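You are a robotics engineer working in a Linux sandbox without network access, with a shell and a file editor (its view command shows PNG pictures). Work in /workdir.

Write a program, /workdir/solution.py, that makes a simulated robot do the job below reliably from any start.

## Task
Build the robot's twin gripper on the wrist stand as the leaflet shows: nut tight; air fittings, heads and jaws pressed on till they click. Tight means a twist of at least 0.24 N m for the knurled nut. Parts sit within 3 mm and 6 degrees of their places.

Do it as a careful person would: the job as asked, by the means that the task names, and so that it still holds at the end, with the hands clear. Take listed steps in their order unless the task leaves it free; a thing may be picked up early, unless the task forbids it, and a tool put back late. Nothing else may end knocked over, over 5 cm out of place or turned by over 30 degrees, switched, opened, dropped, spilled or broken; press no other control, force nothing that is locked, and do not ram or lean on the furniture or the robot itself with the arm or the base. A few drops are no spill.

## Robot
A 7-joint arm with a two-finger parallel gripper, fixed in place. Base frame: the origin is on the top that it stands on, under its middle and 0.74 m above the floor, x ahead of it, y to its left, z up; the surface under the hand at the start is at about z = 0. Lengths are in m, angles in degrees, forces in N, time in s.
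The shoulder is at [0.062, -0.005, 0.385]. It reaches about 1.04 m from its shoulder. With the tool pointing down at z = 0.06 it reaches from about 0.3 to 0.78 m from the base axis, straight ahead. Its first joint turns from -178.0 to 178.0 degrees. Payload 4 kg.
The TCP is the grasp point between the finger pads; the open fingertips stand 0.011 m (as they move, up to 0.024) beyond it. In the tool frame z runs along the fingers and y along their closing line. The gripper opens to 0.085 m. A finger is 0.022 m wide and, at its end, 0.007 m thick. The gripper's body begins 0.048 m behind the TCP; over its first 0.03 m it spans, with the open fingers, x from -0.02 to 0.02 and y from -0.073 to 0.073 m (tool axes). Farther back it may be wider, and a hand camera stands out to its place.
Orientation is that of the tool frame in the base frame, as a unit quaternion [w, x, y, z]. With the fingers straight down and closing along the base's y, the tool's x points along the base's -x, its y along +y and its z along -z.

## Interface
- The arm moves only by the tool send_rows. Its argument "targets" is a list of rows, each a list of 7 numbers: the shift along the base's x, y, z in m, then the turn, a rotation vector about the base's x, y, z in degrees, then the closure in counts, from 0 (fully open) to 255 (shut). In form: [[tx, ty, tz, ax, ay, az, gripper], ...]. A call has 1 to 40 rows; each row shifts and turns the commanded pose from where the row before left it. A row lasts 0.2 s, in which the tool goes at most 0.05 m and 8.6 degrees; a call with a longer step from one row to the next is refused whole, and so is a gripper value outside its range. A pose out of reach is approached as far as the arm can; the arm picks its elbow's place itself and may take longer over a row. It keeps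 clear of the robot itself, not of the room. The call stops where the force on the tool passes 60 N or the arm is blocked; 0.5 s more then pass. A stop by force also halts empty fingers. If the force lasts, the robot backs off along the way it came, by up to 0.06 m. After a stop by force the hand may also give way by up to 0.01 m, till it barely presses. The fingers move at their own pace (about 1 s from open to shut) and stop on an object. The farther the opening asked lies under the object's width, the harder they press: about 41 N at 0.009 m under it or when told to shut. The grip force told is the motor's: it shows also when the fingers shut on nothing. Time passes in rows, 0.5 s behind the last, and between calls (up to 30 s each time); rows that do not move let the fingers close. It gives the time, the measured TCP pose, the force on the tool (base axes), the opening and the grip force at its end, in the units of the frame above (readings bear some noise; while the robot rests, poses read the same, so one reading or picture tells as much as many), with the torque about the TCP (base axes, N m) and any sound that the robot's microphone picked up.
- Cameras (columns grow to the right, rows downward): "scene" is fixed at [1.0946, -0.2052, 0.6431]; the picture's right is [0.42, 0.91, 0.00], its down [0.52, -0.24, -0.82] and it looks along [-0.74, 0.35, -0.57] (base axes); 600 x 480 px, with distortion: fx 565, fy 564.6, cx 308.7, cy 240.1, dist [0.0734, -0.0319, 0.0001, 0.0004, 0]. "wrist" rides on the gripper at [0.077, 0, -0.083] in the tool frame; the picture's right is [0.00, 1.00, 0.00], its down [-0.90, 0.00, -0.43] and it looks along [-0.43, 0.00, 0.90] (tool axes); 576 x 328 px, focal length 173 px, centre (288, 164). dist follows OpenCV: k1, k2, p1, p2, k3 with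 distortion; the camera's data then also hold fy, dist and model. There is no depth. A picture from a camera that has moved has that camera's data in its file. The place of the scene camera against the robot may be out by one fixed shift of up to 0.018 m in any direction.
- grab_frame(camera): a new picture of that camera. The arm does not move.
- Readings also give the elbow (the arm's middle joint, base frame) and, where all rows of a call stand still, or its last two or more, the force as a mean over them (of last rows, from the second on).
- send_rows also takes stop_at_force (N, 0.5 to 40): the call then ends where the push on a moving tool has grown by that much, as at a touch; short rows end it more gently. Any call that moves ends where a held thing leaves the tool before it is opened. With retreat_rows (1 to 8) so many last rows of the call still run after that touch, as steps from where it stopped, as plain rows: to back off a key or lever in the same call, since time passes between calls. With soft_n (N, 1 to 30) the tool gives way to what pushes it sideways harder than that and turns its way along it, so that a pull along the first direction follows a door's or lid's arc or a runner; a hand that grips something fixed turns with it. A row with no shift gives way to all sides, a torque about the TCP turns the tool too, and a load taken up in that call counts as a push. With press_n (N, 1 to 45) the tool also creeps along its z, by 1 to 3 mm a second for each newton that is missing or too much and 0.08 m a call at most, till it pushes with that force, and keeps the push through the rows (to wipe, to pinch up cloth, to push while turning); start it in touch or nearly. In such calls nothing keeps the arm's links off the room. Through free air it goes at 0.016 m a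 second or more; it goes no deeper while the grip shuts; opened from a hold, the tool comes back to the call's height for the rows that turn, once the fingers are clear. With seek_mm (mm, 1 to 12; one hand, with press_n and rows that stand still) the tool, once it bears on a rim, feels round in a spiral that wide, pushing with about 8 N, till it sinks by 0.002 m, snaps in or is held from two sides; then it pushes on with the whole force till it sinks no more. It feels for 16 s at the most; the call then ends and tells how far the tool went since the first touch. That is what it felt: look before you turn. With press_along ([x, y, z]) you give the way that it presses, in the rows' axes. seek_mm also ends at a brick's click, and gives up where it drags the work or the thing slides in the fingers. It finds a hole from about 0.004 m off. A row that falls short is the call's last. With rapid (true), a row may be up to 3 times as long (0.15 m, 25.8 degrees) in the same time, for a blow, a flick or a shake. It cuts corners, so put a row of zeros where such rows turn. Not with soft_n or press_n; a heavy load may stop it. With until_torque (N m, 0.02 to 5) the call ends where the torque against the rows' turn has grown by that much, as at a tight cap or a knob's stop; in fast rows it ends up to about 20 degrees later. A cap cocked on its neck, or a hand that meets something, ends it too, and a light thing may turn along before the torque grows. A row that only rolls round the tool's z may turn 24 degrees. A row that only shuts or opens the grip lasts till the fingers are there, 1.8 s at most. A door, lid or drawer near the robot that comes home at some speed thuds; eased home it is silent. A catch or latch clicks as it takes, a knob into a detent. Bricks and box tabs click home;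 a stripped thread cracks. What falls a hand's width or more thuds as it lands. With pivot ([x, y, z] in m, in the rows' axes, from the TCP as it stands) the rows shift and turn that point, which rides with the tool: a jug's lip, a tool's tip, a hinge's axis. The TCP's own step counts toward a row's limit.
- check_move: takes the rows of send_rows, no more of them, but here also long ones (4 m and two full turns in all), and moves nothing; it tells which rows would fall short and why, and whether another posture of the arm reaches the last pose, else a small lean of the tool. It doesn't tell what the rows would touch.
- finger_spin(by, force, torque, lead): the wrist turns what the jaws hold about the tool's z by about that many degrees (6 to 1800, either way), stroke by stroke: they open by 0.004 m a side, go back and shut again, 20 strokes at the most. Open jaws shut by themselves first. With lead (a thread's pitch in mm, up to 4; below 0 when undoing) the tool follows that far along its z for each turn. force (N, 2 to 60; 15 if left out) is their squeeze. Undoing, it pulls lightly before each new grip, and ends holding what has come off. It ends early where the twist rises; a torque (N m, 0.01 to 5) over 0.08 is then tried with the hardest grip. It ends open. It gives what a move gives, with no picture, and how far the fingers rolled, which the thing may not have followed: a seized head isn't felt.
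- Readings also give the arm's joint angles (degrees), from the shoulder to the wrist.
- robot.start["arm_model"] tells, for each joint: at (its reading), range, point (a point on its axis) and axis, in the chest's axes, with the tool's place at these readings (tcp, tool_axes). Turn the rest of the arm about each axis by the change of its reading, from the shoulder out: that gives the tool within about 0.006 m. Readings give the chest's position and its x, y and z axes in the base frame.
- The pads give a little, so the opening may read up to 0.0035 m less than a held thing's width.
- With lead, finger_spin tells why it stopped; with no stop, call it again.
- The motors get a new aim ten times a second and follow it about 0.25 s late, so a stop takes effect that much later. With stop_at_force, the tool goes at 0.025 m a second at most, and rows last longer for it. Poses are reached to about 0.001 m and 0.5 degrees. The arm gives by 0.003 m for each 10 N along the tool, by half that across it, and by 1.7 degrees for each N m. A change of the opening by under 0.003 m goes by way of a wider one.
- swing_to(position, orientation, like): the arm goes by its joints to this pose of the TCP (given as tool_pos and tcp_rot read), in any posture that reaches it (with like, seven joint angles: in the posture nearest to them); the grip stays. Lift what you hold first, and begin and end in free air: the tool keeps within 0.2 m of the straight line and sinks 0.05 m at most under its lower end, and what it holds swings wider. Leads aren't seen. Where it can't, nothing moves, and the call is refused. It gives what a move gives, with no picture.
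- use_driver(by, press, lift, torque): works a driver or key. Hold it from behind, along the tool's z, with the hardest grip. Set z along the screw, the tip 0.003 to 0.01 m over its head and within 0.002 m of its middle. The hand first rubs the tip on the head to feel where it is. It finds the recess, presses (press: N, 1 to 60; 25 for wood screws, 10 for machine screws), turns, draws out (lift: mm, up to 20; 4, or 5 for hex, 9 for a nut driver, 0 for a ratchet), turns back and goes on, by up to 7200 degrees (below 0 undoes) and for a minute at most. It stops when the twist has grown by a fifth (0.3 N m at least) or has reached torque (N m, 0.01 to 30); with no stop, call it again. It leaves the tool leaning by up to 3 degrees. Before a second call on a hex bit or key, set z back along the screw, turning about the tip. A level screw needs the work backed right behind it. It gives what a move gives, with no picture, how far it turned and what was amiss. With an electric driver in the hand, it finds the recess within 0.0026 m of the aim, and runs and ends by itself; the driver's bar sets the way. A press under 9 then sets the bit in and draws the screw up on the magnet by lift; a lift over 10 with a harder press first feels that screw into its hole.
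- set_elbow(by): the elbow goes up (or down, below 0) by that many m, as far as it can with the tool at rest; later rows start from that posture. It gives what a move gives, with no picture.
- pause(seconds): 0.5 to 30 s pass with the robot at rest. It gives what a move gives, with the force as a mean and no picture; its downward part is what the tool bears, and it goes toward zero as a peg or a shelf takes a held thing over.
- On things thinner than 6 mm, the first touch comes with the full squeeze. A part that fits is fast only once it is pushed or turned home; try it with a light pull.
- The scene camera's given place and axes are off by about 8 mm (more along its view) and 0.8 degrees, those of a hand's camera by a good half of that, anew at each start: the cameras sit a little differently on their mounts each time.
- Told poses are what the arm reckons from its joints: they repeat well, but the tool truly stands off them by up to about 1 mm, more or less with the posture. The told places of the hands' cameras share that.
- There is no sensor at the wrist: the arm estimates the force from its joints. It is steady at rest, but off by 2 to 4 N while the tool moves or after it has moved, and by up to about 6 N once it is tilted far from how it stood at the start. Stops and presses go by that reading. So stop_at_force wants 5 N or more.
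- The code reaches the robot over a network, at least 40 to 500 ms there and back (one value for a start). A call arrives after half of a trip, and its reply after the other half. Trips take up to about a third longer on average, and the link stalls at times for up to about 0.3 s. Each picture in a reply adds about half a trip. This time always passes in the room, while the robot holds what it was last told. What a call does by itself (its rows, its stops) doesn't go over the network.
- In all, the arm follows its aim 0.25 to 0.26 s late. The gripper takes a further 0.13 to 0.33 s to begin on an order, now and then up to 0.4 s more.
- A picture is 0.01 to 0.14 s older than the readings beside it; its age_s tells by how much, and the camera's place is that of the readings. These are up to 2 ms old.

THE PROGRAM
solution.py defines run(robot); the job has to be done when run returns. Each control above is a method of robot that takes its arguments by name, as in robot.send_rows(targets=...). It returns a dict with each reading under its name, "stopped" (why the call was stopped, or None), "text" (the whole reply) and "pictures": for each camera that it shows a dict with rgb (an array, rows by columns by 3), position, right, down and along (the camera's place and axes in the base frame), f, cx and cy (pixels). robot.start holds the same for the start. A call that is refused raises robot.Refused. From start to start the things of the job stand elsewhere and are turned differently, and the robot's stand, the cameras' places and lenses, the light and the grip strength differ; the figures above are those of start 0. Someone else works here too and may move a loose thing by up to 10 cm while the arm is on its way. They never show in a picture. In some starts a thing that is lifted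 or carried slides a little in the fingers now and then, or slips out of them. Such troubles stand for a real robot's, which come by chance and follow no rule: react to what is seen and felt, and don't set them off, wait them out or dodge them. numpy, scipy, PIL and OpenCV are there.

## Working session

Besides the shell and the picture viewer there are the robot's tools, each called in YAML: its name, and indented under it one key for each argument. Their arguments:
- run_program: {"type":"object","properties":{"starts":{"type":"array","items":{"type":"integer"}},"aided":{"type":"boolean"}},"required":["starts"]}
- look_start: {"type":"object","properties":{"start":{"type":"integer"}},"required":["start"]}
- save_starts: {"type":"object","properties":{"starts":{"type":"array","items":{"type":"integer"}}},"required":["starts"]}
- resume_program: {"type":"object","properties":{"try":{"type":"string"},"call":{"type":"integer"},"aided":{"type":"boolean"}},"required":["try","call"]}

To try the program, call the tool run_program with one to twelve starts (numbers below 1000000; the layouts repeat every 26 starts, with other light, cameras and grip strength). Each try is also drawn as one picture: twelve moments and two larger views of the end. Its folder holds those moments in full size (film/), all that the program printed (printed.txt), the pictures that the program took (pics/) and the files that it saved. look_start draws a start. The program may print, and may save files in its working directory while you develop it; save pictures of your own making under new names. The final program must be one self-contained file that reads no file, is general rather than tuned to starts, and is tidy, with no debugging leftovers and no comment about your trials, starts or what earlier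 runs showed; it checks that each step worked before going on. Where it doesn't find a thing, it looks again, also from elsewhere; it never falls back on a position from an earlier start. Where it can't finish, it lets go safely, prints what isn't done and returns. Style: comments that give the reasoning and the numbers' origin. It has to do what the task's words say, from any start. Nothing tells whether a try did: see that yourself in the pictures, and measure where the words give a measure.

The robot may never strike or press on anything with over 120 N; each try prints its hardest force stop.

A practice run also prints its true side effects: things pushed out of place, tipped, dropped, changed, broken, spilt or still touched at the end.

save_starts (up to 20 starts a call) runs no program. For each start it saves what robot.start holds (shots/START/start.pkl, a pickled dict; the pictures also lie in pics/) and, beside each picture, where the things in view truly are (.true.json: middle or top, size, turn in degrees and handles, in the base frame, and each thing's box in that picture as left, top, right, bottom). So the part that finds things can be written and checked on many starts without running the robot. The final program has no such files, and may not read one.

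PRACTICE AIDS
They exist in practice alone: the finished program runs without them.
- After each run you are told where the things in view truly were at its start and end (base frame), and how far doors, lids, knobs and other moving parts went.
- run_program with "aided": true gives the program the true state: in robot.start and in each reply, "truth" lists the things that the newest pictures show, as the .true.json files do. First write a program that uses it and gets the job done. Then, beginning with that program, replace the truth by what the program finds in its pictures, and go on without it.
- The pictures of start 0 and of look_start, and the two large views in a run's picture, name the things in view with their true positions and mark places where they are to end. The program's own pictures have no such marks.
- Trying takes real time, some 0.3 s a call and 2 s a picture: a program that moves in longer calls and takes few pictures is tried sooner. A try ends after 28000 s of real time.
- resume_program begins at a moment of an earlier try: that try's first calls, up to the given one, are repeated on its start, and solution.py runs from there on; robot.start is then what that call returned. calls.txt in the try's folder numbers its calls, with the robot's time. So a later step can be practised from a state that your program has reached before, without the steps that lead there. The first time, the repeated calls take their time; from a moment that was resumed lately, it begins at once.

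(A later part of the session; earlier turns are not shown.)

```bash
cd /workdir; cmp solution.py v/solution_run040.py && echo same; wc -l solution.py; grep -n -i -E "debug|cfg\.json|open\(|truth|start [0-9]|trial" solution.py | head
```

```text
same
2701 solution.py
1092:            trials = [twist(middle + motion[:3] * step, motion[3:] * swing) @ shift(*-middle) @ best
1094:            best = ranked(np.array([best] + trials), 5 * samples, 1)[0]
1960:    trials = map(rated, low + random.random((3000 if way is None else 600, 4)) * span)
1961:    for best in sorted(trials, key=first_item)[-6 if way is None else -2:]:
```

run_program:
  starts: [312,313,314,315,316,317,318,319,320,321,322,323]
  aided: false

```text
start 312: the program ran to its end; ended at 930 s after 407 calls; force stops 0; side effects: none; picture: runs/041_start312/film.png
truly, at the start (base frame, m): thick dowel middle [0.715, 0.086, 0.016], turned 179.0 degrees; thin dowel middle [0.703, 0.368, 0.016], turned -119.0 degrees; carrier bar middle [0.133, 0.252, 0.011], turned 1.0 degrees; thick washer middle [0.4, 0.022, 0.005], turned -21.0 degrees; knurled nut middle [0.169, 0.317, 0.011], turned -33.0 degrees; air fitting middle [0.586, 0.322, 0.019], turned 140.0 degrees; air fitting middle [0.747, 0.151, 0.019], turned -22.0 degrees; blue gripper head middle [0.306, 0.139, 0.028], turned -101.0 degrees; black vee jaw middle [0.511, 0.328, 0.022], turned -102.0 degrees; black vee jaw middle [0.052, 0.323, 0.022], turned -125.0 degrees; orange gripper head middle [0.413, 0.09, 0.028], turned 74.0 degrees; white vee jaw middle [0.578, 0.059, 0.022], turned 15.0 degrees; white vee jaw middle [0.603, 0.189, 0.022], turned 89.0 degrees
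truly, at the end (base frame, m): thick dowel middle [0.419, 0.195, 0.063], turned -153.0 degrees; thin dowel middle [0.481, 0.195, 0.063], turned -104.0 degrees; carrier bar middle [0.45, 0.195, 0.071], turned 0.0 degrees; thick washer middle [0.45, 0.196, 0.077], turned 2.0 degrees; knurled nut middle [0.45, 0.195, 0.093], turned -92.0 degrees; air fitting middle [0.337, 0.195, 0.081], turned 151.0 degrees; air fitting middle [0.563, 0.195, 0.081], turned -15.0 degrees; blue gripper head middle [0.381, 0.195, 0.1], turned 0.0 degrees; black vee jaw middle [0.381, 0.167, 0.138], turned 0.0 degrees; black vee jaw middle [0.382, 0.223, 0.138], turned 180.0 degrees; orange gripper head middle [0.519, 0.195, 0.1], turned -180.0 degrees; white vee jaw middle [0.519, 0.223, 0.138], turned 0.0 degrees; white vee jaw middle [0.52, 0.167, 0.138], turned 180.0 degrees; leaflet middle [0.44, 0.485, 0.133], turned 2.0 degrees; dowel holder middle [0.72, 0.3, 0.008], turned 0.0 degrees
The twin gripper is built.

start 313: the program ran to its end; ended at 757 s after 342 calls; force stops 0; side effects: none; picture: runs/041_start313/film.png
truly, at the start (base frame, m): thick dowel middle [0.617, 0.356, 0.016], turned -133.0 degrees; thin dowel middle [0.891, 0.239, 0.016], turned 101.0 degrees; carrier bar middle [0.273, 0.363, 0.011], turned -10.0 degrees; thick washer middle [0.673, 0.072, 0.005], turned -19.0 degrees; knurled nut middle [0.449, 0.132, 0.011], turned 137.0 degrees; air fitting middle [0.889, 0.428, 0.019], turned 38.0 degrees; air fitting middle [0.601, 0.253, 0.019], turned -167.0 degrees; blue gripper head middle [0.162, 0.219, 0.028], turned -4.0 degrees; black vee jaw middle [0.263, 0.213, 0.022], turned -88.0 degrees; black vee jaw middle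 [0.345, 0.211, 0.022], turned 62.0 degrees; orange gripper head middle [0.594, 0.164, 0.028], turned -5.0 degrees; white vee jaw middle [0.557, 0.327, 0.022], turned -168.0 degrees; white vee jaw middle [0.684, 0.26, 0.022], turned 93.0 degrees; leaflet middle [0.542, 0.539, 0.133], turned 4.0 degrees
truly, at the end (base frame, m): thin dowel middle [0.531, 0.245, 0.063], turned 85.0 degrees; carrier bar middle [0.501, 0.245, 0.071], turned 0.0 degrees; thick washer middle [0.5, 0.245, 0.077], turned 0.0 degrees; knurled nut middle [0.5, 0.245, 0.093], turned 131.0 degrees; air fitting middle [0.614, 0.245, 0.081], turned -23.0 degrees; air fitting middle [0.388, 0.245, 0.081], turned -150.0 degrees; blue gripper head middle [0.432, 0.245, 0.1], turned 0.0 degrees; black vee jaw middle [0.432, 0.273, 0.138], turned 0.0 degrees; black vee jaw middle [0.432, 0.217, 0.138], turned -1.0 degrees; orange gripper head middle [0.57, 0.245, 0.1], turned 0.0 degrees; white vee jaw middle [0.57, 0.217, 0.138], turned 179.0 degrees; white vee jaw middle [0.57, 0.273, 0.138], turned 180.0 degrees; leaflet middle [0.542, 0.539, 0.133], turned 4.0 degrees; dowel holder middle [0.77, 0.35, 0.008], turned 0.0 degrees
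The twin gripper is built.

start 314: the program ran to its end; ended at 886 s after 342 calls; force stops 0; side effects: none; picture: runs/041_start314/film.png
truly, at the start (base frame, m): thick dowel middle [0.72, 0.272, 0.016], turned -117.0 degrees; thin dowel middle [0.586, 0.487, 0.016], turned 24.0 degrees; carrier bar middle [-0.04, 0.402, 0.011], turned 142.0 degrees; thick washer middle [0.531, 0.123, 0.005], turned 126.0 degrees; knurled nut middle [0.204, 0.382, 0.011], turned -45.0 degrees; air fitting middle [0.498, 0.189, 0.019], turned 176.0 degrees; air fitting middle [0.435, 0.198, 0.019], turned -63.0 degrees; blue gripper head middle [0.155, 0.13, 0.028], turned 39.0 degrees; black vee jaw middle [0.202, 0.294, 0.022], turned -64.0 degrees; black vee jaw middle [0.134, 0.311, 0.022], turned -18.0 degrees; orange gripper head middle [0.326, 0.078, 0.028], turned 19.0 degrees; white vee jaw middle [0.394, 0.329, 0.022], turned 129.0 degrees; white vee jaw middle [0.738, 0.207, 0.022], turned -108.0 degrees
truly, at the end (base frame, m): thin dowel middle [0.331, 0.245, 0.063], turned 18.0 degrees; carrier bar middle [0.3, 0.245, 0.071], turned 0.0 degrees; thick washer middle [0.3, 0.244, 0.077], turned 160.0 degrees; knurled nut middle [0.3, 0.245, 0.093], turned -83.0 degrees; air fitting middle [0.187, 0.245, 0.081], turned -139.0 degrees; air fitting middle [0.413, 0.244, 0.081], turned -53.0 degrees; blue gripper head middle [0.231, 0.245, 0.1], turned 180.0 degrees; black vee jaw middle [0.231, 0.217, 0.138], turned 0.0 degrees; black vee jaw middle [0.231, 0.273, 0.138], turned 0.0 degrees; orange gripper head middle [0.369, 0.245, 0.1], turned 0.0 degrees; white vee jaw middle [0.369, 0.217, 0.138], turned 180.0 degrees; white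 vee jaw middle [0.369, 0.273, 0.138], turned 0.0 degrees; leaflet middle [0.32, 0.53, 0.133], turned -1.0 degrees; dowel holder middle [0.57, 0.35, 0.008], turned 0.0 degrees
The twin gripper is built.

start 315: the program ran to its end; ended at 749 s after 334 calls; force stops 0; side effects: none; picture: runs/041_start315/film.png
truly, at the start (base frame, m): thick dowel middle [0.565, -0.211, 0.016], turned 135.0 degrees; thin dowel middle [0.746, 0.037, 0.016], turned 121.0 degrees; carrier bar middle [0.015, -0.165, 0.011], turned -11.0 degrees; thick washer middle [0.271, -0.295, 0.005], turned -34.0 degrees; knurled nut middle [0.526, -0.097, 0.011], turned -82.0 degrees; air fitting middle [0.762, -0.113, 0.019], turned -131.0 degrees; air fitting middle [0.611, -0.27, 0.019], turned 175.0 degrees; blue gripper head middle [0.479, -0.022, 0.028], turned -102.0 degrees; black vee jaw middle [0.29, -0.043, 0.022], turned 112.0 degrees; black vee jaw middle [0.205, -0.231, 0.022], turned 131.0 degrees; orange gripper head middle [0.399, -0.299, 0.028], turned -174.0 degrees; white vee jaw middle [0.6, -0.166, 0.022], turned -75.0 degrees; white vee jaw middle [0.813, -0.152, 0.022], turned 8.0 degrees; dowel holder middle [0.67, -0.05, 0.008], turned 0.0 degrees; leaflet middle [0.35, 0.152, 0.133], turned 3.0 degrees
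truly, at the end (base frame, m): thin dowel middle [0.431, -0.155, 0.063], turned 100.0 degrees; carrier bar middle [0.4, -0.156, 0.071], turned 0.0 degrees; thick washer middle [0.4, -0.156, 0.077], turned -11.0 degrees; knurled nut middle [0.4, -0.155, 0.093], turned -109.0 degrees; air fitting middle [0.513, -0.155, 0.081], turned -135.0 degrees; air fitting middle [0.287, -0.156, 0.081], turned 172.0 degrees; blue gripper head middle [0.331, -0.156, 0.1], turned -179.0 degrees; black vee jaw middle [0.331, -0.184, 0.138], turned 0.0 degrees; black vee jaw middle [0.331, -0.128, 0.138], turned -179.0 degrees; orange gripper head middle [0.469, -0.155, 0.1], turned -180.0 degrees; white vee jaw middle [0.469, -0.183, 0.138], turned 180.0 degrees; white vee jaw middle [0.469, -0.127, 0.138], turned -1.0 degrees; dowel holder middle [0.67, -0.05, 0.008], turned 0.0 degrees; leaflet middle [0.35, 0.152, 0.133], turned 3.0 degrees
Trying again: the carrier bar was hemmed in.
The twin gripper is built.

start 316: the program ran to its end; ended at 801 s after 339 calls; force stops 0; side effects: none; picture: runs/041_start316/film.png
truly, at the start (base frame, m): thick dowel middle [0.438, -0.221, 0.016], turned -32.0 degrees; thin dowel middle [0.532, -0.062, 0.016], turned -174.0 degrees; carrier bar middle [0.35, 0.151, 0.011], turned 128.0 degrees; thick washer middle [0.302, -0.11, 0.005], turned -11.0 degrees; knurled nut middle [0.307, -0.214, 0.011], turned -171.0 degrees; air fitting middle [0.615, -0.225, 0.019], turned 53.0 degrees; air fitting middle [0.579, -0.346, 0.019], turned -6.0 degrees; blue gripper head middle [0.233, -0.031, 0.028], turned -63.0 degrees; black vee jaw middle [0.577, -0.02, 0.022], turned -80.0 degrees; black vee jaw middle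 [0.253, 0.346, 0.022], turned 112.0 degrees; orange gripper head middle [0.791, -0.467, 0.028], turned -12.0 degrees; white vee jaw middle [0.526, 0.012, 0.022], turned 43.0 degrees; white vee jaw middle [0.888, -0.314, 0.022], turned 164.0 degrees; leaflet middle [0.59, 0.176, 0.133], turned -43.0 degrees
truly, at the end (base frame, m): thin dowel middle [0.478, -0.132, 0.063], turned 170.0 degrees; carrier bar middle [0.457, -0.11, 0.071], turned -45.0 degrees; knurled nut middle [0.456, -0.11, 0.093], turned -156.0 degrees; air fitting middle [0.377, -0.03, 0.081], turned 70.0 degrees; air fitting middle [0.536, -0.19, 0.081], turned 7.0 degrees; blue gripper head middle [0.408, -0.061, 0.1], turned -45.0 degrees; black vee jaw middle [0.388, -0.08, 0.138], turned -45.0 degrees; black vee jaw middle [0.428, -0.041, 0.138], turned 135.0 degrees; orange gripper head middle [0.505, -0.158, 0.1], turned 135.0 degrees; white vee jaw middle [0.486, -0.178, 0.138], turned -45.0 degrees; white vee jaw middle [0.525, -0.139, 0.138], turned 135.0 degrees; dowel holder middle [0.721, -0.226, 0.008], turned -45.0 degrees; leaflet middle [0.59, 0.176, 0.133], turned -43.0 degrees
The twin gripper is built.

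start 317: the program ran to its end; ended at 933 s after 369 calls; force stops 0; side effects: none; picture: runs/041_start317/film.png
truly, at the start (base frame, m): thick dowel middle [0.236, 0.177, 0.016], turned -80.0 degrees; thin dowel middle [0.658, 0.207, 0.016], turned -85.0 degrees; carrier bar middle [0.102, 0.264, 0.011], turned -19.0 degrees; thick washer middle [0.764, 0.171, 0.005], turned -72.0 degrees; knurled nut middle [0.506, 0.327, 0.011], turned -71.0 degrees; air fitting middle [0.603, 0.222, 0.019], turned 138.0 degrees; air fitting middle [0.538, 0.266, 0.019], turned 91.0 degrees; blue gripper head middle [0.359, 0.365, 0.028], turned -115.0 degrees; black vee jaw middle [0.419, 0.115, 0.022], turned 140.0 degrees; black vee jaw middle [0.332, 0.126, 0.022], turned 114.0 degrees; orange gripper head middle [0.916, 0.158, 0.028], turned -132.0 degrees; white vee jaw middle [0.496, 0.193, 0.022], turned -97.0 degrees; white vee jaw middle [0.879, 0.253, 0.022], turned -15.0 degrees; leaflet middle [0.374, 0.557, 0.133], turned 2.0 degrees
truly, at the end (base frame, m): thin dowel middle [0.431, 0.245, 0.063], turned -68.0 degrees; carrier bar middle [0.4, 0.245, 0.071], turned 0.0 degrees; knurled nut middle [0.4, 0.245, 0.093], turned -86.0 degrees; air fitting middle [0.513, 0.245, 0.081], turned 150.0 degrees; air fitting middle [0.287, 0.245, 0.081], turned 114.0 degrees; blue gripper head middle [0.331, 0.245, 0.1], turned 0.0 degrees; black vee jaw middle [0.331, 0.273, 0.138], turned -180.0 degrees; black vee jaw middle [0.331, 0.217, 0.138], turned 180.0 degrees; orange gripper head middle [0.469, 0.245, 0.1], turned 0.0 degrees; white vee jaw middle [0.469, 0.217, 0.138], turned 1.0 degrees; white vee jaw middle [0.469, 0.273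, 0.138], turned 0.0 degrees; dowel holder middle [0.67, 0.35, 0.008], turned 0.0 degrees; leaflet middle [0.374, 0.557, 0.133], turned 2.0 degrees
The twin gripper is built.

start 318: the program ran to its end; ended at 875 s after 358 calls; force stops 0; side effects: none; picture: runs/041_start318/film.png
truly, at the start (base frame, m): thick dowel middle [0.759, -0.167, 0.016], turned -172.0 degrees; thin dowel middle [0.683, -0.323, 0.016], turned -46.0 degrees; carrier bar middle [0.403, 0.056, 0.011], turned -23.0 degrees; thick washer middle [0.292, -0.153, 0.005], turned -63.0 degrees; knurled nut middle [0.285, -0.009, 0.011], turned 41.0 degrees; air fitting middle [0.718, -0.342, 0.019], turned 33.0 degrees; air fitting middle [0.618, -0.214, 0.019], turned 173.0 degrees; blue gripper head middle [0.592, -0.062, 0.028], turned -42.0 degrees; black vee jaw middle [0.372, 0.269, 0.022], turned -152.0 degrees; black vee jaw middle [0.288, 0.175, 0.022], turned -122.0 degrees; orange gripper head middle [0.651, -0.397, 0.028], turned 102.0 degrees; white vee jaw middle [0.879, -0.239, 0.022], turned -11.0 degrees; white vee jaw middle [0.772, -0.38, 0.022], turned 53.0 degrees
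truly, at the end (base frame, m): thick dowel middle [0.434, -0.088, 0.063], turned -154.0 degrees; thin dowel middle [0.478, -0.132, 0.063], turned -24.0 degrees; carrier bar middle [0.457, -0.109, 0.071], turned -45.0 degrees; thick washer middle [0.456, -0.109, 0.077], turned -43.0 degrees; knurled nut middle [0.456, -0.11, 0.093], turned 12.0 degrees; air fitting middle [0.536, -0.19, 0.081], turned 54.0 degrees; air fitting middle [0.377, -0.029, 0.081], turned -166.0 degrees; blue gripper head middle [0.408, -0.06, 0.1], turned -45.0 degrees; black vee jaw middle [0.428, -0.041, 0.138], turned 135.0 degrees; black vee jaw middle [0.388, -0.08, 0.138], turned 134.0 degrees; orange gripper head middle [0.505, -0.159, 0.1], turned 135.0 degrees; white vee jaw middle [0.525, -0.139, 0.138], turned -45.0 degrees; white vee jaw middle [0.485, -0.178, 0.138], turned 135.0 degrees; dowel holder middle [0.721, -0.227, 0.008], turned -45.0 degrees; leaflet middle [0.613, 0.154, 0.133], turned -47.0 degrees
Trying again: the thick dowel slipped out of the fingers.
Trying again: the thick washer slipped out of the fingers.
The twin gripper is built.

start 319: the program ran to its end; ended at 1008 s after 444 calls; force stops 0; side effects: none; picture: runs/041_start319/film.png
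truly, at the start (base frame, m): thick dowel middle [0.438, 0.315, 0.016], turned -134.0 degrees; thin dowel middle [0.445, 0.12, 0.016], turned 103.0 degrees; carrier bar middle [-0.091, 0.318, 0.011], turned -74.0 degrees; thick washer middle [0.391, 0.097, 0.005], turned -72.0 degrees; knurled nut middle [0.379, 0.407, 0.011], turned -120.0 degrees; air fitting middle [0.712, 0.135, 0.019], turned 30.0 degrees; air fitting middle [0.533, 0.418, 0.019], turned 157.0 degrees; blue gripper head middle [0.159, 0.359, 0.028], turned 172.0 degrees; black vee jaw middle [0.103, 0.478, 0.022], turned -135.0 degrees; black vee jaw middle [0.054, 0.294, 0.022], turned 8.0 degrees; orange gripper head middle [0.488, 0.241, 0.028], turned 62.0 degrees; white vee jaw middle [0.634, 0.212, 0.022], turned 144.0 degrees; white vee jaw middle [0.488, 0.145, 0.022], turned -120.0 degrees
truly, at the end (base frame, m): thick dowel middle [0.319, 0.245, 0.063], turned -161.0 degrees; thin dowel middle [0.381, 0.245, 0.063], turned 119.0 degrees; carrier bar middle [0.35, 0.246, 0.071], turned 0.0 degrees; thick washer middle [0.35, 0.246, 0.077], turned -24.0 degrees; knurled nut middle [0.35, 0.245, 0.093], turned -145.0 degrees; air fitting middle [0.463, 0.246, 0.081], turned 58.0 degrees; air fitting middle [0.237, 0.245, 0.081], turned 58.0 degrees; blue gripper head middle [0.281, 0.245, 0.1], turned -180.0 degrees; black vee jaw middle [0.281, 0.273, 0.138], turned -180.0 degrees; black vee jaw middle [0.281, 0.217, 0.138], turned 1.0 degrees; orange gripper head middle [0.419, 0.246, 0.1], turned -180.0 degrees; white vee jaw middle [0.419, 0.274, 0.138], turned 180.0 degrees; white vee jaw middle [0.419, 0.218, 0.138], turned 0.0 degrees; dowel holder middle [0.62, 0.35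, 0.008], turned 0.0 degrees; leaflet middle [0.354, 0.552, 0.133], turned 1.0 degrees
Trying again: the air fitting slipped out of the fingers.
Trying again: the air fitting slipped out of the fingers.
The twin gripper is built.

start 320: the program ran to its end; ended at 817 s after 380 calls; force stops 0; side effects: none; picture: runs/041_start320/film.png
truly, at the start (base frame, m): thick dowel middle [0.318, 0.167, 0.016], turned 159.0 degrees; thin dowel middle [0.517, 0.295, 0.016], turned 3.0 degrees; carrier bar middle [0.122, 0.356, 0.011], turned -3.0 degrees; thick washer middle [0.468, 0.156, 0.005], turned -127.0 degrees; knurled nut middle [0.069, 0.448, 0.011], turned 61.0 degrees; air fitting middle [0.51, 0.214, 0.019], turned 44.0 degrees; air fitting middle [0.834, 0.393, 0.019], turned -48.0 degrees; blue gripper head middle [0.356, 0.375, 0.028], turned 176.0 degrees; black vee jaw middle [0.254, 0.242, 0.022], turned -160.0 degrees; black vee jaw middle [0.143, 0.274, 0.022], turned -6.0 degrees; orange gripper head middle [0.499, 0.38, 0.028], turned 64.0 degrees; white vee jaw middle [0.592, 0.246, 0.022], turned 27.0 degrees; white vee jaw middle [0.763, 0.217, 0.022], turned 6.0 degrees; leaflet middle [0.427, 0.561, 0.133], turned -2.0 degrees; dowel holder middle [0.67, 0.35, 0.008], turned 0.0 degrees
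truly, at the end (base frame, m): thick dowel middle [0.369, 0.245, 0.063], turned 150.0 degrees; thin dowel middle [0.431, 0.245, 0.063], turned 1.0 degrees; carrier bar middle [0.401, 0.245, 0.071], turned 0.0 degrees; thick washer middle [0.4, 0.245, 0.077], turned -113.0 degrees; knurled nut middle [0.4, 0.245, 0.093], turned -4.0 degrees; air fitting middle [0.288, 0.246, 0.081], turned 75.0 degrees; air fitting middle [0.514, 0.245, 0.081], turned -45.0 degrees; blue gripper head middle [0.332, 0.246, 0.1], turned 180.0 degrees; black vee jaw middle [0.331, 0.218, 0.138], turned 180.0 degrees; black vee jaw middle [0.332, 0.274, 0.138], turned 0.0 degrees; orange gripper head middle [0.47, 0.245, 0.1], turned -1.0 degrees; white vee jaw middle [0.469, 0.217, 0.138], turned 180.0 degrees; white vee jaw middle [0.47, 0.273, 0.138], turned -1.0 degrees; dowel holder middle [0.67, 0.35, 0.008], turned 0.0 degrees; leaflet middle [0.427, 0.561, 0.133], turned -2.0 degrees
Trying again: the white vee jaw slipped out of the fingers.
Trying again: the white vee jaw slipped out of the fingers.
The twin gripper is built.

start 321: the program ran to its end; ended at 994 s after 485 calls; force stops 0; side effects: none; picture: runs/041_start321/film.png
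truly, at the start (base frame, m): thick dowel middle [0.359, 0.297, 0.016], turned -45.0 degrees; thin dowel middle [0.195, 0.337, 0.016], turned 22.0 degrees; carrier bar middle [0.719, 0.697, 0.011], turned 39.0 degrees; thick washer middle [0.32, 0.597, 0.005], turned -71.0 degrees; knurled nut middle [0.238, 0.619, 0.011], turned -92.0 degrees; air fitting middle [0.209, 0.567, 0.019], turned 64.0 degrees; air fitting middle [0.322, 0.236, 0.019], turned 127.0 degrees; blue gripper head middle [0.434, 0.548, 0.028], turned 59.0 degrees; black vee jaw middle [0.453, 0.428, 0.022], turned 155.0 degrees; black vee jaw middle [0.455, 0.723, 0.022], turned 12.0 degrees; orange gripper head middle [0.108, 0.555, 0.028], turned 139.0 degrees; white vee jaw middle [0.217, 0.078, 0.022], turned 63.0 degrees; white vee jaw middle [0.025, 0.269, 0.022], turned -8.0 degrees; dowel holder middle [0.198, 0.198, 0.008], turned -135.0 degrees
truly, at the end (base frame, m): thick dowel middle [0.337, 0.485, 0.063], turned -18.0 degrees; thin dowel middle [0.293, 0.441, 0.063], turned 13.0 degrees; carrier bar middle [0.315, 0.464, 0.071], turned -135.0 degrees; thick washer middle [0.314, 0.463, 0.077], turned -98.0 degrees; knurled nut middle [0.315, 0.463, 0.093], turned -125.0 degrees; air fitting middle [0.395, 0.544, 0.081], turned 46.0 degrees; air fitting middle [0.235, 0.383, 0.081], turned 155.0 degrees; blue gripper head middle [0.364, 0.513, 0.1], turned -135.0 degrees; black vee jaw middle [0.344, 0.532, 0.138], turned -135.0 degrees; black vee jaw middle [0.384, 0.493, 0.138], turned 45.0 degrees; orange gripper head middle [0.266, 0.415, 0.1], turned -135.0 degrees; white vee jaw middle [0.286, 0.395, 0.138], turned 45.0 degrees; white vee jaw middle [0.247, 0.434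, 0.138], turned 45.0 degrees; dowel holder middle [0.198, 0.198, 0.008], turned -135.0 degrees; leaflet middle [0.479, 0.189, 0.133], turned -134.0 degrees
Trying again: the grasp on the thick washer failed.
Trying again: the arm was stopped on its way: stopped in row 9: the arm was blocked; the commanded pose is now the measured one.
Trying again: the blue gripper head isn't where it was seen.
The twin gripper is built.

start 322: the program ran to its end; ended at 878 s after 407 calls; force stops 0; side effects: none; picture: runs/041_start322/film.png
truly, at the start (base frame, m): thick dowel middle [0.692, 0.172, 0.016], turned -107.0 degrees; thin dowel middle [0.528, 0.118, 0.016], turned 61.0 degrees; carrier bar middle [0.865, 0.087, 0.011], turned -180.0 degrees; thick washer middle [0.308, 0.31, 0.005], turned 170.0 degrees; knurled nut middle [0.638, 0.394, 0.011], turned -147.0 degrees; air fitting middle [0.219, 0.036, 0.019], turned 38.0 degrees; air fitting middle [0.395, 0.317, 0.019], turned 83.0 degrees; blue gripper head middle [0.438, 0.089, 0.028], turned -155.0 degrees; black vee jaw middle [0.783, 0.267, 0.022], turned 147.0 degrees; black vee jaw middle [0.675, 0.245, 0.022], turned 41.0 degrees; orange gripper head middle [0.648, 0.087, 0.028], turned -155.0 degrees; white vee jaw middle [0.115, 0.371, 0.022], turned -24.0 degrees; white vee jaw middle [0.421, 0.256, 0.022], turned -72.0 degrees
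truly, at the end (base frame, m): thick dowel middle [0.581, 0.205, 0.063], turned -105.0 degrees; thin dowel middle [0.519, 0.205, 0.063], turned 62.0 degrees; carrier bar middle [0.551, 0.205, 0.071], turned -180.0 degrees; thick washer middle [0.551, 0.205, 0.077], turned 149.0 degrees; knurled nut middle [0.55, 0.205, 0.093], turned -172.0 degrees; air fitting middle [0.438, 0.204, 0.081], turned 54.0 degrees; air fitting middle [0.664, 0.206, 0.081], turned 75.0 degrees; blue gripper head middle [0.62, 0.205, 0.1], turned -180.0 degrees; black vee jaw middle [0.62, 0.177, 0.138], turned 0.0 degrees; black vee jaw middle [0.619, 0.233, 0.138], turned -1.0 degrees; orange gripper head middle [0.482, 0.204, 0.1], turned -180.0 degrees; white vee jaw middle [0.482, 0.176, 0.138], turned 0.0 degrees; white vee jaw middle [0.481, 0.232, 0.138], turned 180.0 degrees; leaflet middle [0.482, -0.082, 0.133], turned -179.0 degrees; dowel holder middle [0.28, 0.1, 0.008], turned 180.0 degrees
Trying again: the black vee jaw slipped out of the fingers.
Trying again: the black vee jaw slipped out of the fingers.
Trying again: the black vee jaw was hemmed in.
Trying again: the black vee jaw isn't where it was seen.
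The twin gripper is built.

start 323: the program ran to its end; ended at 873 s after 359 calls; force stops 0; side effects: none; picture: runs/041_start323/film.png
truly, at the start (base frame, m): thick dowel middle [0.737, 0.236, 0.016], turned 25.0 degrees; thin dowel middle [0.464, 0.305, 0.016], turned 90.0 degrees; carrier bar middle [0.231, 0.319, 0.011], turned -167.0 degrees; thick washer middle [0.675, 0.143, 0.005], turned 133.0 degrees; knurled nut middle [0.151, 0.164, 0.011], turned 95.0 degrees; air fitting middle [0.423, 0.329, 0.019], turned 156.0 degrees; air fitting middle [0.612, 0.069, 0.019], turned -82.0 degrees; blue gripper head middle [0.516, 0.141, 0.028], turned -80.0 degrees; black vee jaw middle [0.207, 0.108, 0.022], turned 119.0 degrees; black vee jaw middle [0.014, 0.354, 0.022], turned 104.0 degrees; orange gripper head middle [0.333, 0.075, 0.028], turned 8.0 degrees; white vee jaw middle [0.764, 0.349, 0.022], turned 162.0 degrees; white vee jaw middle [0.459, 0.252, 0.022], turned -30.0 degrees; leaflet middle [0.448, 0.486, 0.133], turned -1.0 degrees; dowel holder middle [0.62, 0.3, 0.008], turned 0.0 degrees
truly, at the end (base frame, m): thick dowel middle [0.319, 0.195, 0.063], turned 10.0 degrees; thin dowel middle [0.381, 0.195, 0.063], turned 89.0 degrees; carrier bar middle [0.351, 0.195, 0.071], turned 0.0 degrees; thick washer middle [0.351, 0.195, 0.077], turned 148.0 degrees; knurled nut middle [0.35, 0.195, 0.093], turned 69.0 degrees; air fitting middle [0.238, 0.195, 0.081], turned -149.0 degrees; air fitting middle [0.464, 0.195, 0.081], turned -60.0 degrees; blue gripper head middle [0.282, 0.195, 0.1], turned 0.0 degrees; black vee jaw middle [0.282, 0.167, 0.138], turned 180.0 degrees; black vee jaw middle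 [0.281, 0.223, 0.138], turned -180.0 degrees; orange gripper head middle [0.42, 0.195, 0.1], turned 0.0 degrees; white vee jaw middle [0.42, 0.223, 0.138], turned -180.0 degrees; white vee jaw middle [0.419, 0.167, 0.138], turned 0.0 degrees; leaflet middle [0.448, 0.486, 0.133], turned -1.0 degrees; dowel holder middle [0.62, 0.3, 0.008], turned 0.0 degrees
Trying again: the black vee jaw slipped out of the fingers.
The twin gripper is built.
```

```bash
cd /workdir; ls runs/041_start321; cat runs/041_start321/printed.txt; grep -n -i -E "block|stopped" runs/041_start321/calls.txt | head -20; head -5 runs/041_start321/calls.txt | cut -c1-400
```

```text
calls.txt
film
film.png
pics
printed.txt
solution.py
Trying again: the grasp on the thick washer failed.
Trying again: the arm was stopped on its way: stopped in row 9: the arm was blocked; the commanded pose is now the measured one.
Trying again: the blue gripper head isn't where it was seen.
The twin gripper is built.
1 1.8 s send_rows
2 1.9 s grab_frame
3 4.1 s send_rows
4 6.3 s send_rows
5 6.3 s grab_frame
```

View /workdir/runs/041_start321/film.png

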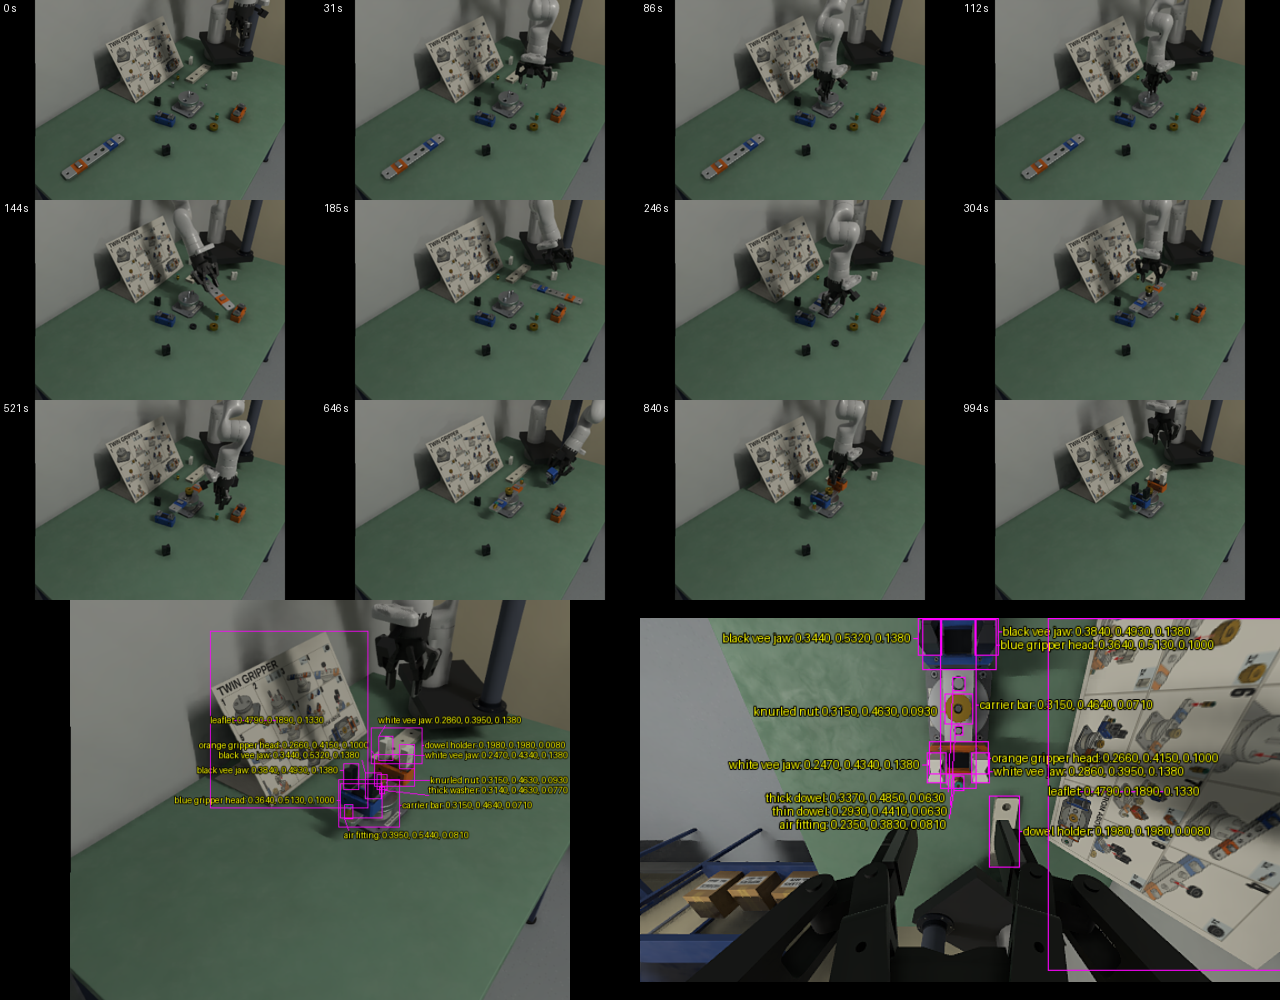

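```bash
cd /workdir; awk '$2>540 && $2<760' runs/041_start321/calls.txt | tr '\n' ';'; echo; ls runs/041_start321/film; ls runs/041_start321/pics | tr '\n' ' ' | cut -c1-3000; ls src; cat src/t_full.py
```

```text
197 540.7 s send_rows;198 543.5 s send_rows;199 543.5 s grab_frame;200 544.8 s send_rows;201 547.7 s send_rows;202 549.1 s send_rows;203 549.1 s grab_frame;204 552.1 s send_rows;205 553.1 s send_rows;206 553.1 s grab_frame;207 554.8 s send_rows;208 557.0 s send_rows;209 558.7 s send_rows;210 560.1 s send_rows;211 561.3 s send_rows;212 561.3 s grab_frame;213 563.4 s send_rows;214 566.0 s send_rows;215 566.7 s send_rows;216 566.8 s grab_frame;217 568.0 s send_rows;218 571.0 s send_rows;219 572.8 s send_rows;220 572.9 s grab_frame;221 575.2 s send_rows;222 580.8 s send_rows;223 582.0 s set_elbow;224 583.2 s set_elbow;225 584.4 s send_rows;226 584.4 s grab_frame;227 585.9 s send_rows;228 587.2 s send_rows;229 588.7 s send_rows;230 589.8 s send_rows;231 591.3 s send_rows;232 592.9 s send_rows;233 592.9 s grab_frame;234 594.0 s send_rows;235 595.3 s send_rows;236 597.6 s send_rows;237 597.7 s grab_frame;238 600.4 s send_rows;239 602.6 s send_rows;240 604.0 s set_elbow;241 606.3 s send_rows;242 607.6 s set_elbow;243 607.7 s grab_frame;244 610.5 s send_rows;245 612.9 s send_rows;246 612.9 s grab_frame;247 617.6 s send_rows;248 619.4 s send_rows;249 621.1 s send_rows;250 622.9 s send_rows;251 624.0 s set_elbow;252 625.1 s set_elbow;253 626.9 s send_rows;254 627.9 s set_elbow;255 629.0 s set_elbow;256 629.8 s send_rows;257 629.9 s grab_frame;258 631.1 s send_rows;259 634.0 s send_rows;260 635.9 s send_rows;261 636.0 s grab_frame;262 638.4 s send_rows;263 640.4 s send_rows;264 641.7 s set_elbow;265 643.6 s send_rows;266 646.3 s set_elbow;267 648.3 s send_rows;268 653.6 s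 set_elbow;269 655.9 s set_elbow;270 656.9 s send_rows;271 656.9 s grab_frame;272 658.5 s send_rows;273 661.3 s send_rows;274 662.3 s send_rows;275 663.8 s send_rows;276 665.2 s send_rows;277 671.8 s send_rows;278 674.5 s set_elbow;279 675.6 s set_elbow;280 677.6 s send_rows;281 679.6 s send_rows;282 681.6 s send_rows;283 683.5 s send_rows;284 684.5 s send_rows;285 684.5 s grab_frame;286 685.8 s send_rows;287 688.7 s send_rows;288 690.6 s send_rows;289 690.6 s grab_frame;290 693.5 s send_rows;291 696.1 s send_rows;292 698.7 s send_rows;293 699.7 s set_elbow;294 701.0 s set_elbow;295 702.4 s send_rows;296 702.4 s grab_frame;297 704.4 s send_rows;298 706.5 s send_rows;299 708.3 s send_rows;300 710.0 s send_rows;301 711.3 s send_rows;302 711.4 s grab_frame;303 712.6 s send_rows;304 714.2 s send_rows;305 715.8 s send_rows;306 716.7 s send_rows;307 719.3 s send_rows;308 721.2 s send_rows;309 723.4 s send_rows;310 724.3 s send_rows;311 726.0 s send_rows;312 727.5 s send_rows;313 728.7 s set_elbow;314 729.5 s send_rows;315 732.0 s send_rows;316 733.9 s send_rows;317 736.1 s send_rows;318 737.0 s send_rows;319 737.8 s send_rows;320 740.2 s send_rows;321 742.7 s send_rows;322 744.7 s send_rows;323 746.8 s send_rows;324 747.6 s send_rows;325 748.9 s send_rows;326 750.9 s send_rows;327 751.0 s grab_frame;328 753.5 s send_rows;329 754.7 s set_elbow;330 754.8 s grab_frame;331 757.4 s send_rows;332 759.7 s send_rows;333 759.9 s grab_frame;
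00_0s.png
01_31s.png
02_86s.png
03_112s.png
04_144s.png
05_185s.png
06_246s.png
07_304s.png
08_521s.png
09_646s.png
10_840s.png
11_994s.png
000_scene.json 000_scene.png 000_wrist.json 000_wrist.png 002_wrist.json 002_wrist.png 006_wrist.json 006_wrist.png 009_wrist.json 009_wrist.png 013_wrist.json 013_wrist.png 016_wrist.json 016_wrist.png 019_wrist.json 019_wrist.png 025_wrist.json 025_wrist.png 030_wrist.json 030_wrist.png 035_wrist.json 035_wrist.png 040_wrist.json 040_wrist.png 044_wrist.json 044_wrist.png 050_wrist.json 050_wrist.png 054_wrist.json 054_wrist.png 059_wrist.json 059_wrist.png 063_wrist.json 063_wrist.png 069_wrist.json 069_wrist.png 076_wrist.json 076_wrist.png 080_wrist.json 080_wrist.png 094_wrist.json 094_wrist.png 119_wrist.json 119_wrist.png 123_wrist.json 123_wrist.png 128_wrist.json 128_wrist.png 134_wrist.json 134_wrist.png 138_wrist.json 138_wrist.png 147_wrist.json 147_wrist.png 149_wrist.json 149_wrist.png 156_wrist.json 156_wrist.png 159_wrist.json 159_wrist.png 164_wrist.json 164_wrist.png 168_wrist.json 168_wrist.png 173_wrist.json 173_wrist.png 178_wrist.json 178_wrist.png 182_wrist.json 182_wrist.png 187_wrist.json 187_wrist.png 190_wrist.json 190_wrist.png 198_wrist.json 198_wrist.png 212_wrist.json 212_wrist.png 217_wrist.json 217_wrist.png 221_wrist.json 221_wrist.png 224_wrist.json 224_wrist.png 230_wrist.json 230_wrist.png 233_wrist.json 233_wrist.png 238_wrist.json 238_wrist.png 241_wrist.json 241_wrist.png 247_wrist.json 247_wrist.png 251_wrist.json 251_wrist.png 255_wrist.json 255_wrist.png 262_wrist.json 262_wrist.png 269_wrist.json 269_wrist.png 273_wrist.json 273_wrist.png 279_wrist.json 279_wrist.png 283_wrist.json 283_wrist.png 294_wrist.json 294_wrist.png 298_wrist.json 298_wrist.png 309_wrist.json 309_wrist.png 324_wrist.json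 324_wrist.png 328_wrist.json 328_wrist.png 335_wrist.json 335_wrist.png 341_wrist.json 341_wrist.png 367_wrist.json 367_wrist.png 370_wrist.json 370_wrist.png 374_wrist.json 374_wrist.png 380_wrist.json 380_wrist.png 392_wrist.json 392_wrist.png 410_wrist.json 410_wrist.png 414_wrist.json 414_wrist.png 421_wrist.json 421_wrist.png 431_wrist.json 431_wrist.png 437_wrist.json 437_wrist.png 441_wrist.json 441_wrist.png 445_wrist.json 445_wrist.png 448_wrist.json 448_wrist.png 455_wrist.json 455_wrist.png 460_wrist.json 460_wrist.png 464_wrist.json 464_wrist.png 471_wrist.json 471_wrist.png 477_wrist.json 477_wrist.png 491_wrist.json 491_wrist.png 495_wrist.json 495_wrist.png 499_wrist.json 499_wrist.png 505_wrist.json 505_wrist.png 509_wrist.json 509_wrist.png 513_wrist.json 513_wrist.png 516_wrist.json 516_wrist.png 522_wrist.json 522_wrist.png 
10_geometry.py
15_colours.py
20_shapes.py
30_vision.py
35_things.py
40_arm.py
50_world.py
60_room.py
65_holds.py
67_slides.py
70_scout.py
80_fitter.py
90_run.py
old
t_full.py
t_nut.py
t_post.py
t_pull.py
t_pull2.py
t_snap.py
t_survey.py


import pickle, time, os, traceback, json
def run(robot):
    cfg=json.load(open('/workdir/cfg.json'))
    LOG=[]; st=dict(calls=0,t=0,truth=None); out=open('log.txt','w',buffering=1)
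    np.set_printoptions(precision=1,suppress=True,linewidth=200)
    def say(*a): print(f"[{st['calls']} {st['t']:.0f}s]",*a,file=out)
    class R:
        start=robot.start; Refused=robot.Refused
        def __getattr__(s,name):
            def f(**k):
                r=getattr(robot,name)(**k); st['calls']+=1; st['t']=r.get('t',st['t']); st['grip']=r.get('finger_force')
                if st['t']>cfg.get('cap',2500): raise KeyboardInterrupt
                if name=='grab_frame': st['truth']=r.get('truth')
                if r.get('stopped') or r.get('heard'): say('  *',name,{a:b for a,b in k.items() if a!='targets'},r.get('stopped'),r.get('heard'))
                return r
            return f
    def terr(part,pose=None):
        pose=part.pose if pose is None else pose
        ts=[t for t in st['truth'] or [] if t['name']==part.kind.name]
        if not ts or pose is None: return None
        m=moved(pose,part.kind.shape.middle); t=min(ts,key=lambda t:norm(t['centre']-m)); p=part.kind.period
        return (m-t['centre'])*1000, (0 if p==15 else round(float((bearing(pose[:,0])-t['yaw']+p/2)%p-p/2),1))
    def save(name):
        W=s.world
        pickle.dump(dict(mount=W.camera.mount,poses=[t.pose for t in W.things],seated=[t.seated for t in W.things],done=[t.done for t in W.things],table=W.table_corners,wall=W.wall,closure=s.arm.closure,aim=s.arm.aim,calls=st['calls']),open(name,'wb'))
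    global DEBUG
    def DEBUG(tag,*a):
        if not isinstance(tag,str): return
        arm=s.arm
        if tag=='step':
            save(f"ck_{st['calls']}.pkl"); say('STEP',a[0].kind.name,'cpu',round(time.process_time()))
            if a[0].kind.name==cfg.get('until'): raise KeyboardInterrupt
        elif tag=='confirm':
            part,was,plan=a; G=was@plan.hold.frame@plan.hold.tool
            say('confirm v%d'%(len(LOG)-1),part.kind.name,was[:3,3]*1000,'moved',None if part.pose is None else (part.pose-was)[:3,3]*1000,'err',terr(part),f'cost {plan.cost:.1f} lean {lean_of(G):.0f} spin {stance_of(G)[5]:.0f} seat {plan.to_seat} w{plan.hold.grip.width} off{plan.hold.grip.frame[0,3]*1000:.0f} pitch {plan.pitch}')
        elif tag=='hung':
            s.view(); say('hung v%d'%(len(LOG)-1),'lean',lean_of(arm.pose),[(t['tilt'],t['foot_top_z']) for t in st['truth'] if 'bar' in t['name']])
        elif tag=='closed': say('closed',round(arm.opening*1000,1),a[1],'F',arm.force,'grip',st.get('grip'))
        elif tag=='grasped': say('grasped v%d'%(len(LOG)-1),np.zeros(3),round(a[1],2),'err',terr(a[0],arm.pose@s.in_hand)); arm_drop(a[0])
        elif tag=='held': say('held v%d'%(len(LOG)-1),(a[1][1]-s.as_grasped)[:3,3]*1000,round(a[1][0],2),'SLID' if s.in_hand is a[2][1] else '',(a[2][1]-s.as_grasped)[:3,3]*1000,round(a[2][0],2),'err',terr(a[0],arm.pose@s.in_hand))
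        elif tag=='seat': say('seat v%d'%(len(LOG)-1),a[1]*[1000,1000,1000,1],0.7,'held err',terr(a[0]))
        elif tag in('push','pressed'): say(tag,(arm.pose-a[1])[:3,3]*1000,'aim',(arm.aim-a[1])[:3,3]*1000,'F',arm.force,arm.sounds,round(arm.opening*1000,1))
        elif tag=='height': say('height v%d'%(len(LOG)-1),a[1]*1000,round(a[2],2),'err',terr(a[0]))
        elif tag=='recovered': p=a[0].pose; say('recovered v%d'%(len(LOG)-1),a[0].kind.name,a[1],None if p is None else (p[:3,3]*1000,'up',p[2,:3].round(2).tolist(),'flat',a[0].kind.lies_flat(p),'err',terr(a[0])),'cpu',round(time.process_time()))
        elif tag=='text': say('text',a[0][:700].replace('\n',' | '))
        else: say(tag,*a)
    rng=np.random.default_rng(int(abs(robot.start['tool_pos'][0])*1e4+abs(robot.start['tool_pos'][1])*1e7)); dropped={}
    def arm_drop(part):
        st['drop']=None
        if rng.random()<cfg.get('drop',0)/(1+3*dropped.get(part,0)): st['drop']=int(rng.integers(3,28)); dropped[part]=dropped.get(part,0)+1
    follow0=Arm.follow
    def follow(arm,poses,**g):
        n=st.get('drop')
        if n is None or not s.held or g: return follow0(arm,poses,**g)
        if len(poses)<=n+2: st['drop']=max(n-len(poses),0); return follow0(arm,poses,**g)
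        st['drop']=None; path=[arm.aim]+poses[:min(n+3,40)]; c=int((FULL_OPENING-min(arm.opening+.012,.085))/OPENING_PER_COUNT)
        rows=[[*map(float,np.concatenate(step_between(a,b))),255 if i<len(path)-4 else c] for i,(a,b) in enumerate(zip(path,path[1:]))]
        arm.note(arm.robot.send_rows(targets=rows)); arm.aim=arm.pose; arm.closure=c
        say('FORCED DROP',s.held.kind.name,(arm.pose@s.in_hand)[:3,3]*1000); arm.text='left the tool'; return 'left the tool'
    def follow2(arm,poses,**g):
        r=follow(arm,poses,**g)
        if cfg.get('barlog') and s.held and s.held.kind is BAR:
            T=[t for t in robot.grab_frame(camera='scene').get('truth',[])+robot.grab_frame(camera='wrist').get('truth',[]) if 'bar' in t['name']][:1]; b=arm.pose@s.in_hand
            say('   bar: tool z',round(arm.pose[2,3]*1000),'believed tilt',round(angle_of(b[2,2])),'low',round(BAR.shape.bottom(b)*1000),'true',[(t.get('tilt'),t['foot_top_z']) for t in T])
        return r
    Arm.follow=follow2
    class F(Fitter):
        def calibrate(self,spins):
            ok=Fitter.calibrate(self,spins)
            if cfg.get('failcal') and not st.get('failed') and rng.random()<cfg['failcal']: st['failed']=1; say('FORCED cal fail'); return False
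            return ok
        def tighten(self,nut):
            return True if cfg.get('notight') else Fitter.tighten(self,nut)
        def fit(self,part,aside=False):
            global ends_for
            if cfg.get('flipbar') and part.kind is BAR and not st.get('flipped'):
                st['flipped']=1; keep=ends_for
                ends_for=lambda part,a,o:[(6,g,0) for g in BAR.grips if g.hangs]
                for _ in range(3):
                    try:
                        if part.pose is None: self.find(part)
                        self.take(part,True); break
                    except Trouble as e: say('flipbar',e)
                    except Stuck as e: say('flipbar',e); break
                ends_for=keep
                if self.held:
                    self.plan.hold.frame=self.plan.hold.frame@turn('z',180)
                    try: self.turn_over()
                    except Trouble as e: say('flipbar',e)
                    say('FLIPPED')
            return Fitter.fit(self,part,aside)
        def view(self):
            v=Fitter.view(self)
            LOG.append(dict(pic=last['pic'],pose=self.arm.pose,width=self.arm.opening,q=self.arm.joints,truth=st['truth'],call=st['calls'],poses=[t.pose for t in self.world.things],in_hand=self.in_hand if self.held else None,held=self.world.things.index(self.held) if self.held else None,mount=self.world.camera.mount))
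            return v
    last={}
    class R2(R):
        def grab_frame(s_,**k):
            r=R.__getattr__(s_,'grab_frame')(**k); last['pic']=r['pictures'][k['camera']]; return r
    import builtins
    global print
    print=lambda *a,**k: builtins.print(*a,**k) if 'file' in k else (say('PRINT',*a),builtins.print(*a))
    s=F(R2())
    try:
        if cfg.get('resume'):
            c=pickle.load(open(cfg['resume'],'rb')); W=s.world
            W.camera.mount=c['mount']; W.wall=c['wall']; W.widen_table(c['table']); s.arm.closure=c['closure']; s.arm.aim=c['aim']; st['calls']=c['calls']
            for t,p,q in zip(W.things,c['poses'],c['seated']): t.pose=p; t.seated=t.done=q
            if cfg.get('lost'):
                p=next(p for p in W.parts if p.kind.name==cfg['lost'][0] and not p.done); p.pose=None; p.last_seen=np.array(cfg['lost'][1:]); s.arm.aim=s.arm.pose; s.arm.closure=0
            for k,v in cfg.get('moved',{}).items(): W.parts[int(k)].pose=shift(*v[:2])@turn('z',v[2])
            s.arm.catches=sum(t.seated and t.kind.clicks for t in W.parts)
            s.assemble()
        else: s.survey(); s.assemble()
        s.withdraw()
        say('DONE')
        if cfg.get('poptest'):
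            arm=s.arm; jaw=s.world.parts[-1 if rng.random()<.5 else -3]
            tools=[shift(*jaw.pose[:2,3],.16+fingertip(0))@POINTING_DOWN@turn('z',side-bearing(s.world.stand.pose[:,0])) for side in (0,180)]
            tool=min(tools,key=lambda t:abs(stance_of(t)[5])); arm.set_opening(0); s.travel(nudged(tool,UP*.025),UP); arm.sounds=''
            arm.move([nudged(tool,UP*.003)],.004)
            for d in (2,4,6,8,10):
                arm.move([nudged(tool,UP*-d*MM)],.002); say('poptest',d,arm.force,arm.sounds)
                if arm.sounds: break
            arm.move([nudged(tool,UP*.03)],.006); s.close_catches(jaw); say('poptest end',arm.catches,arm.sounds)
    except KeyboardInterrupt: say('UNTIL')
    except Exception as e: say('FAIL',traceback.format_exc()); builtins.print('FAIL',repr(e))
    finally:
        pickle.dump(LOG,open('log.pkl','wb')); save('world.pkl')
        builtins.print('calls',st['calls'],'t',round(st['t']),'cpu',round(time.process_time()),'seated',sum(p.done for p in s.world.parts),'catches',s.arm.catches,'unheard',len(s.unheard))
```

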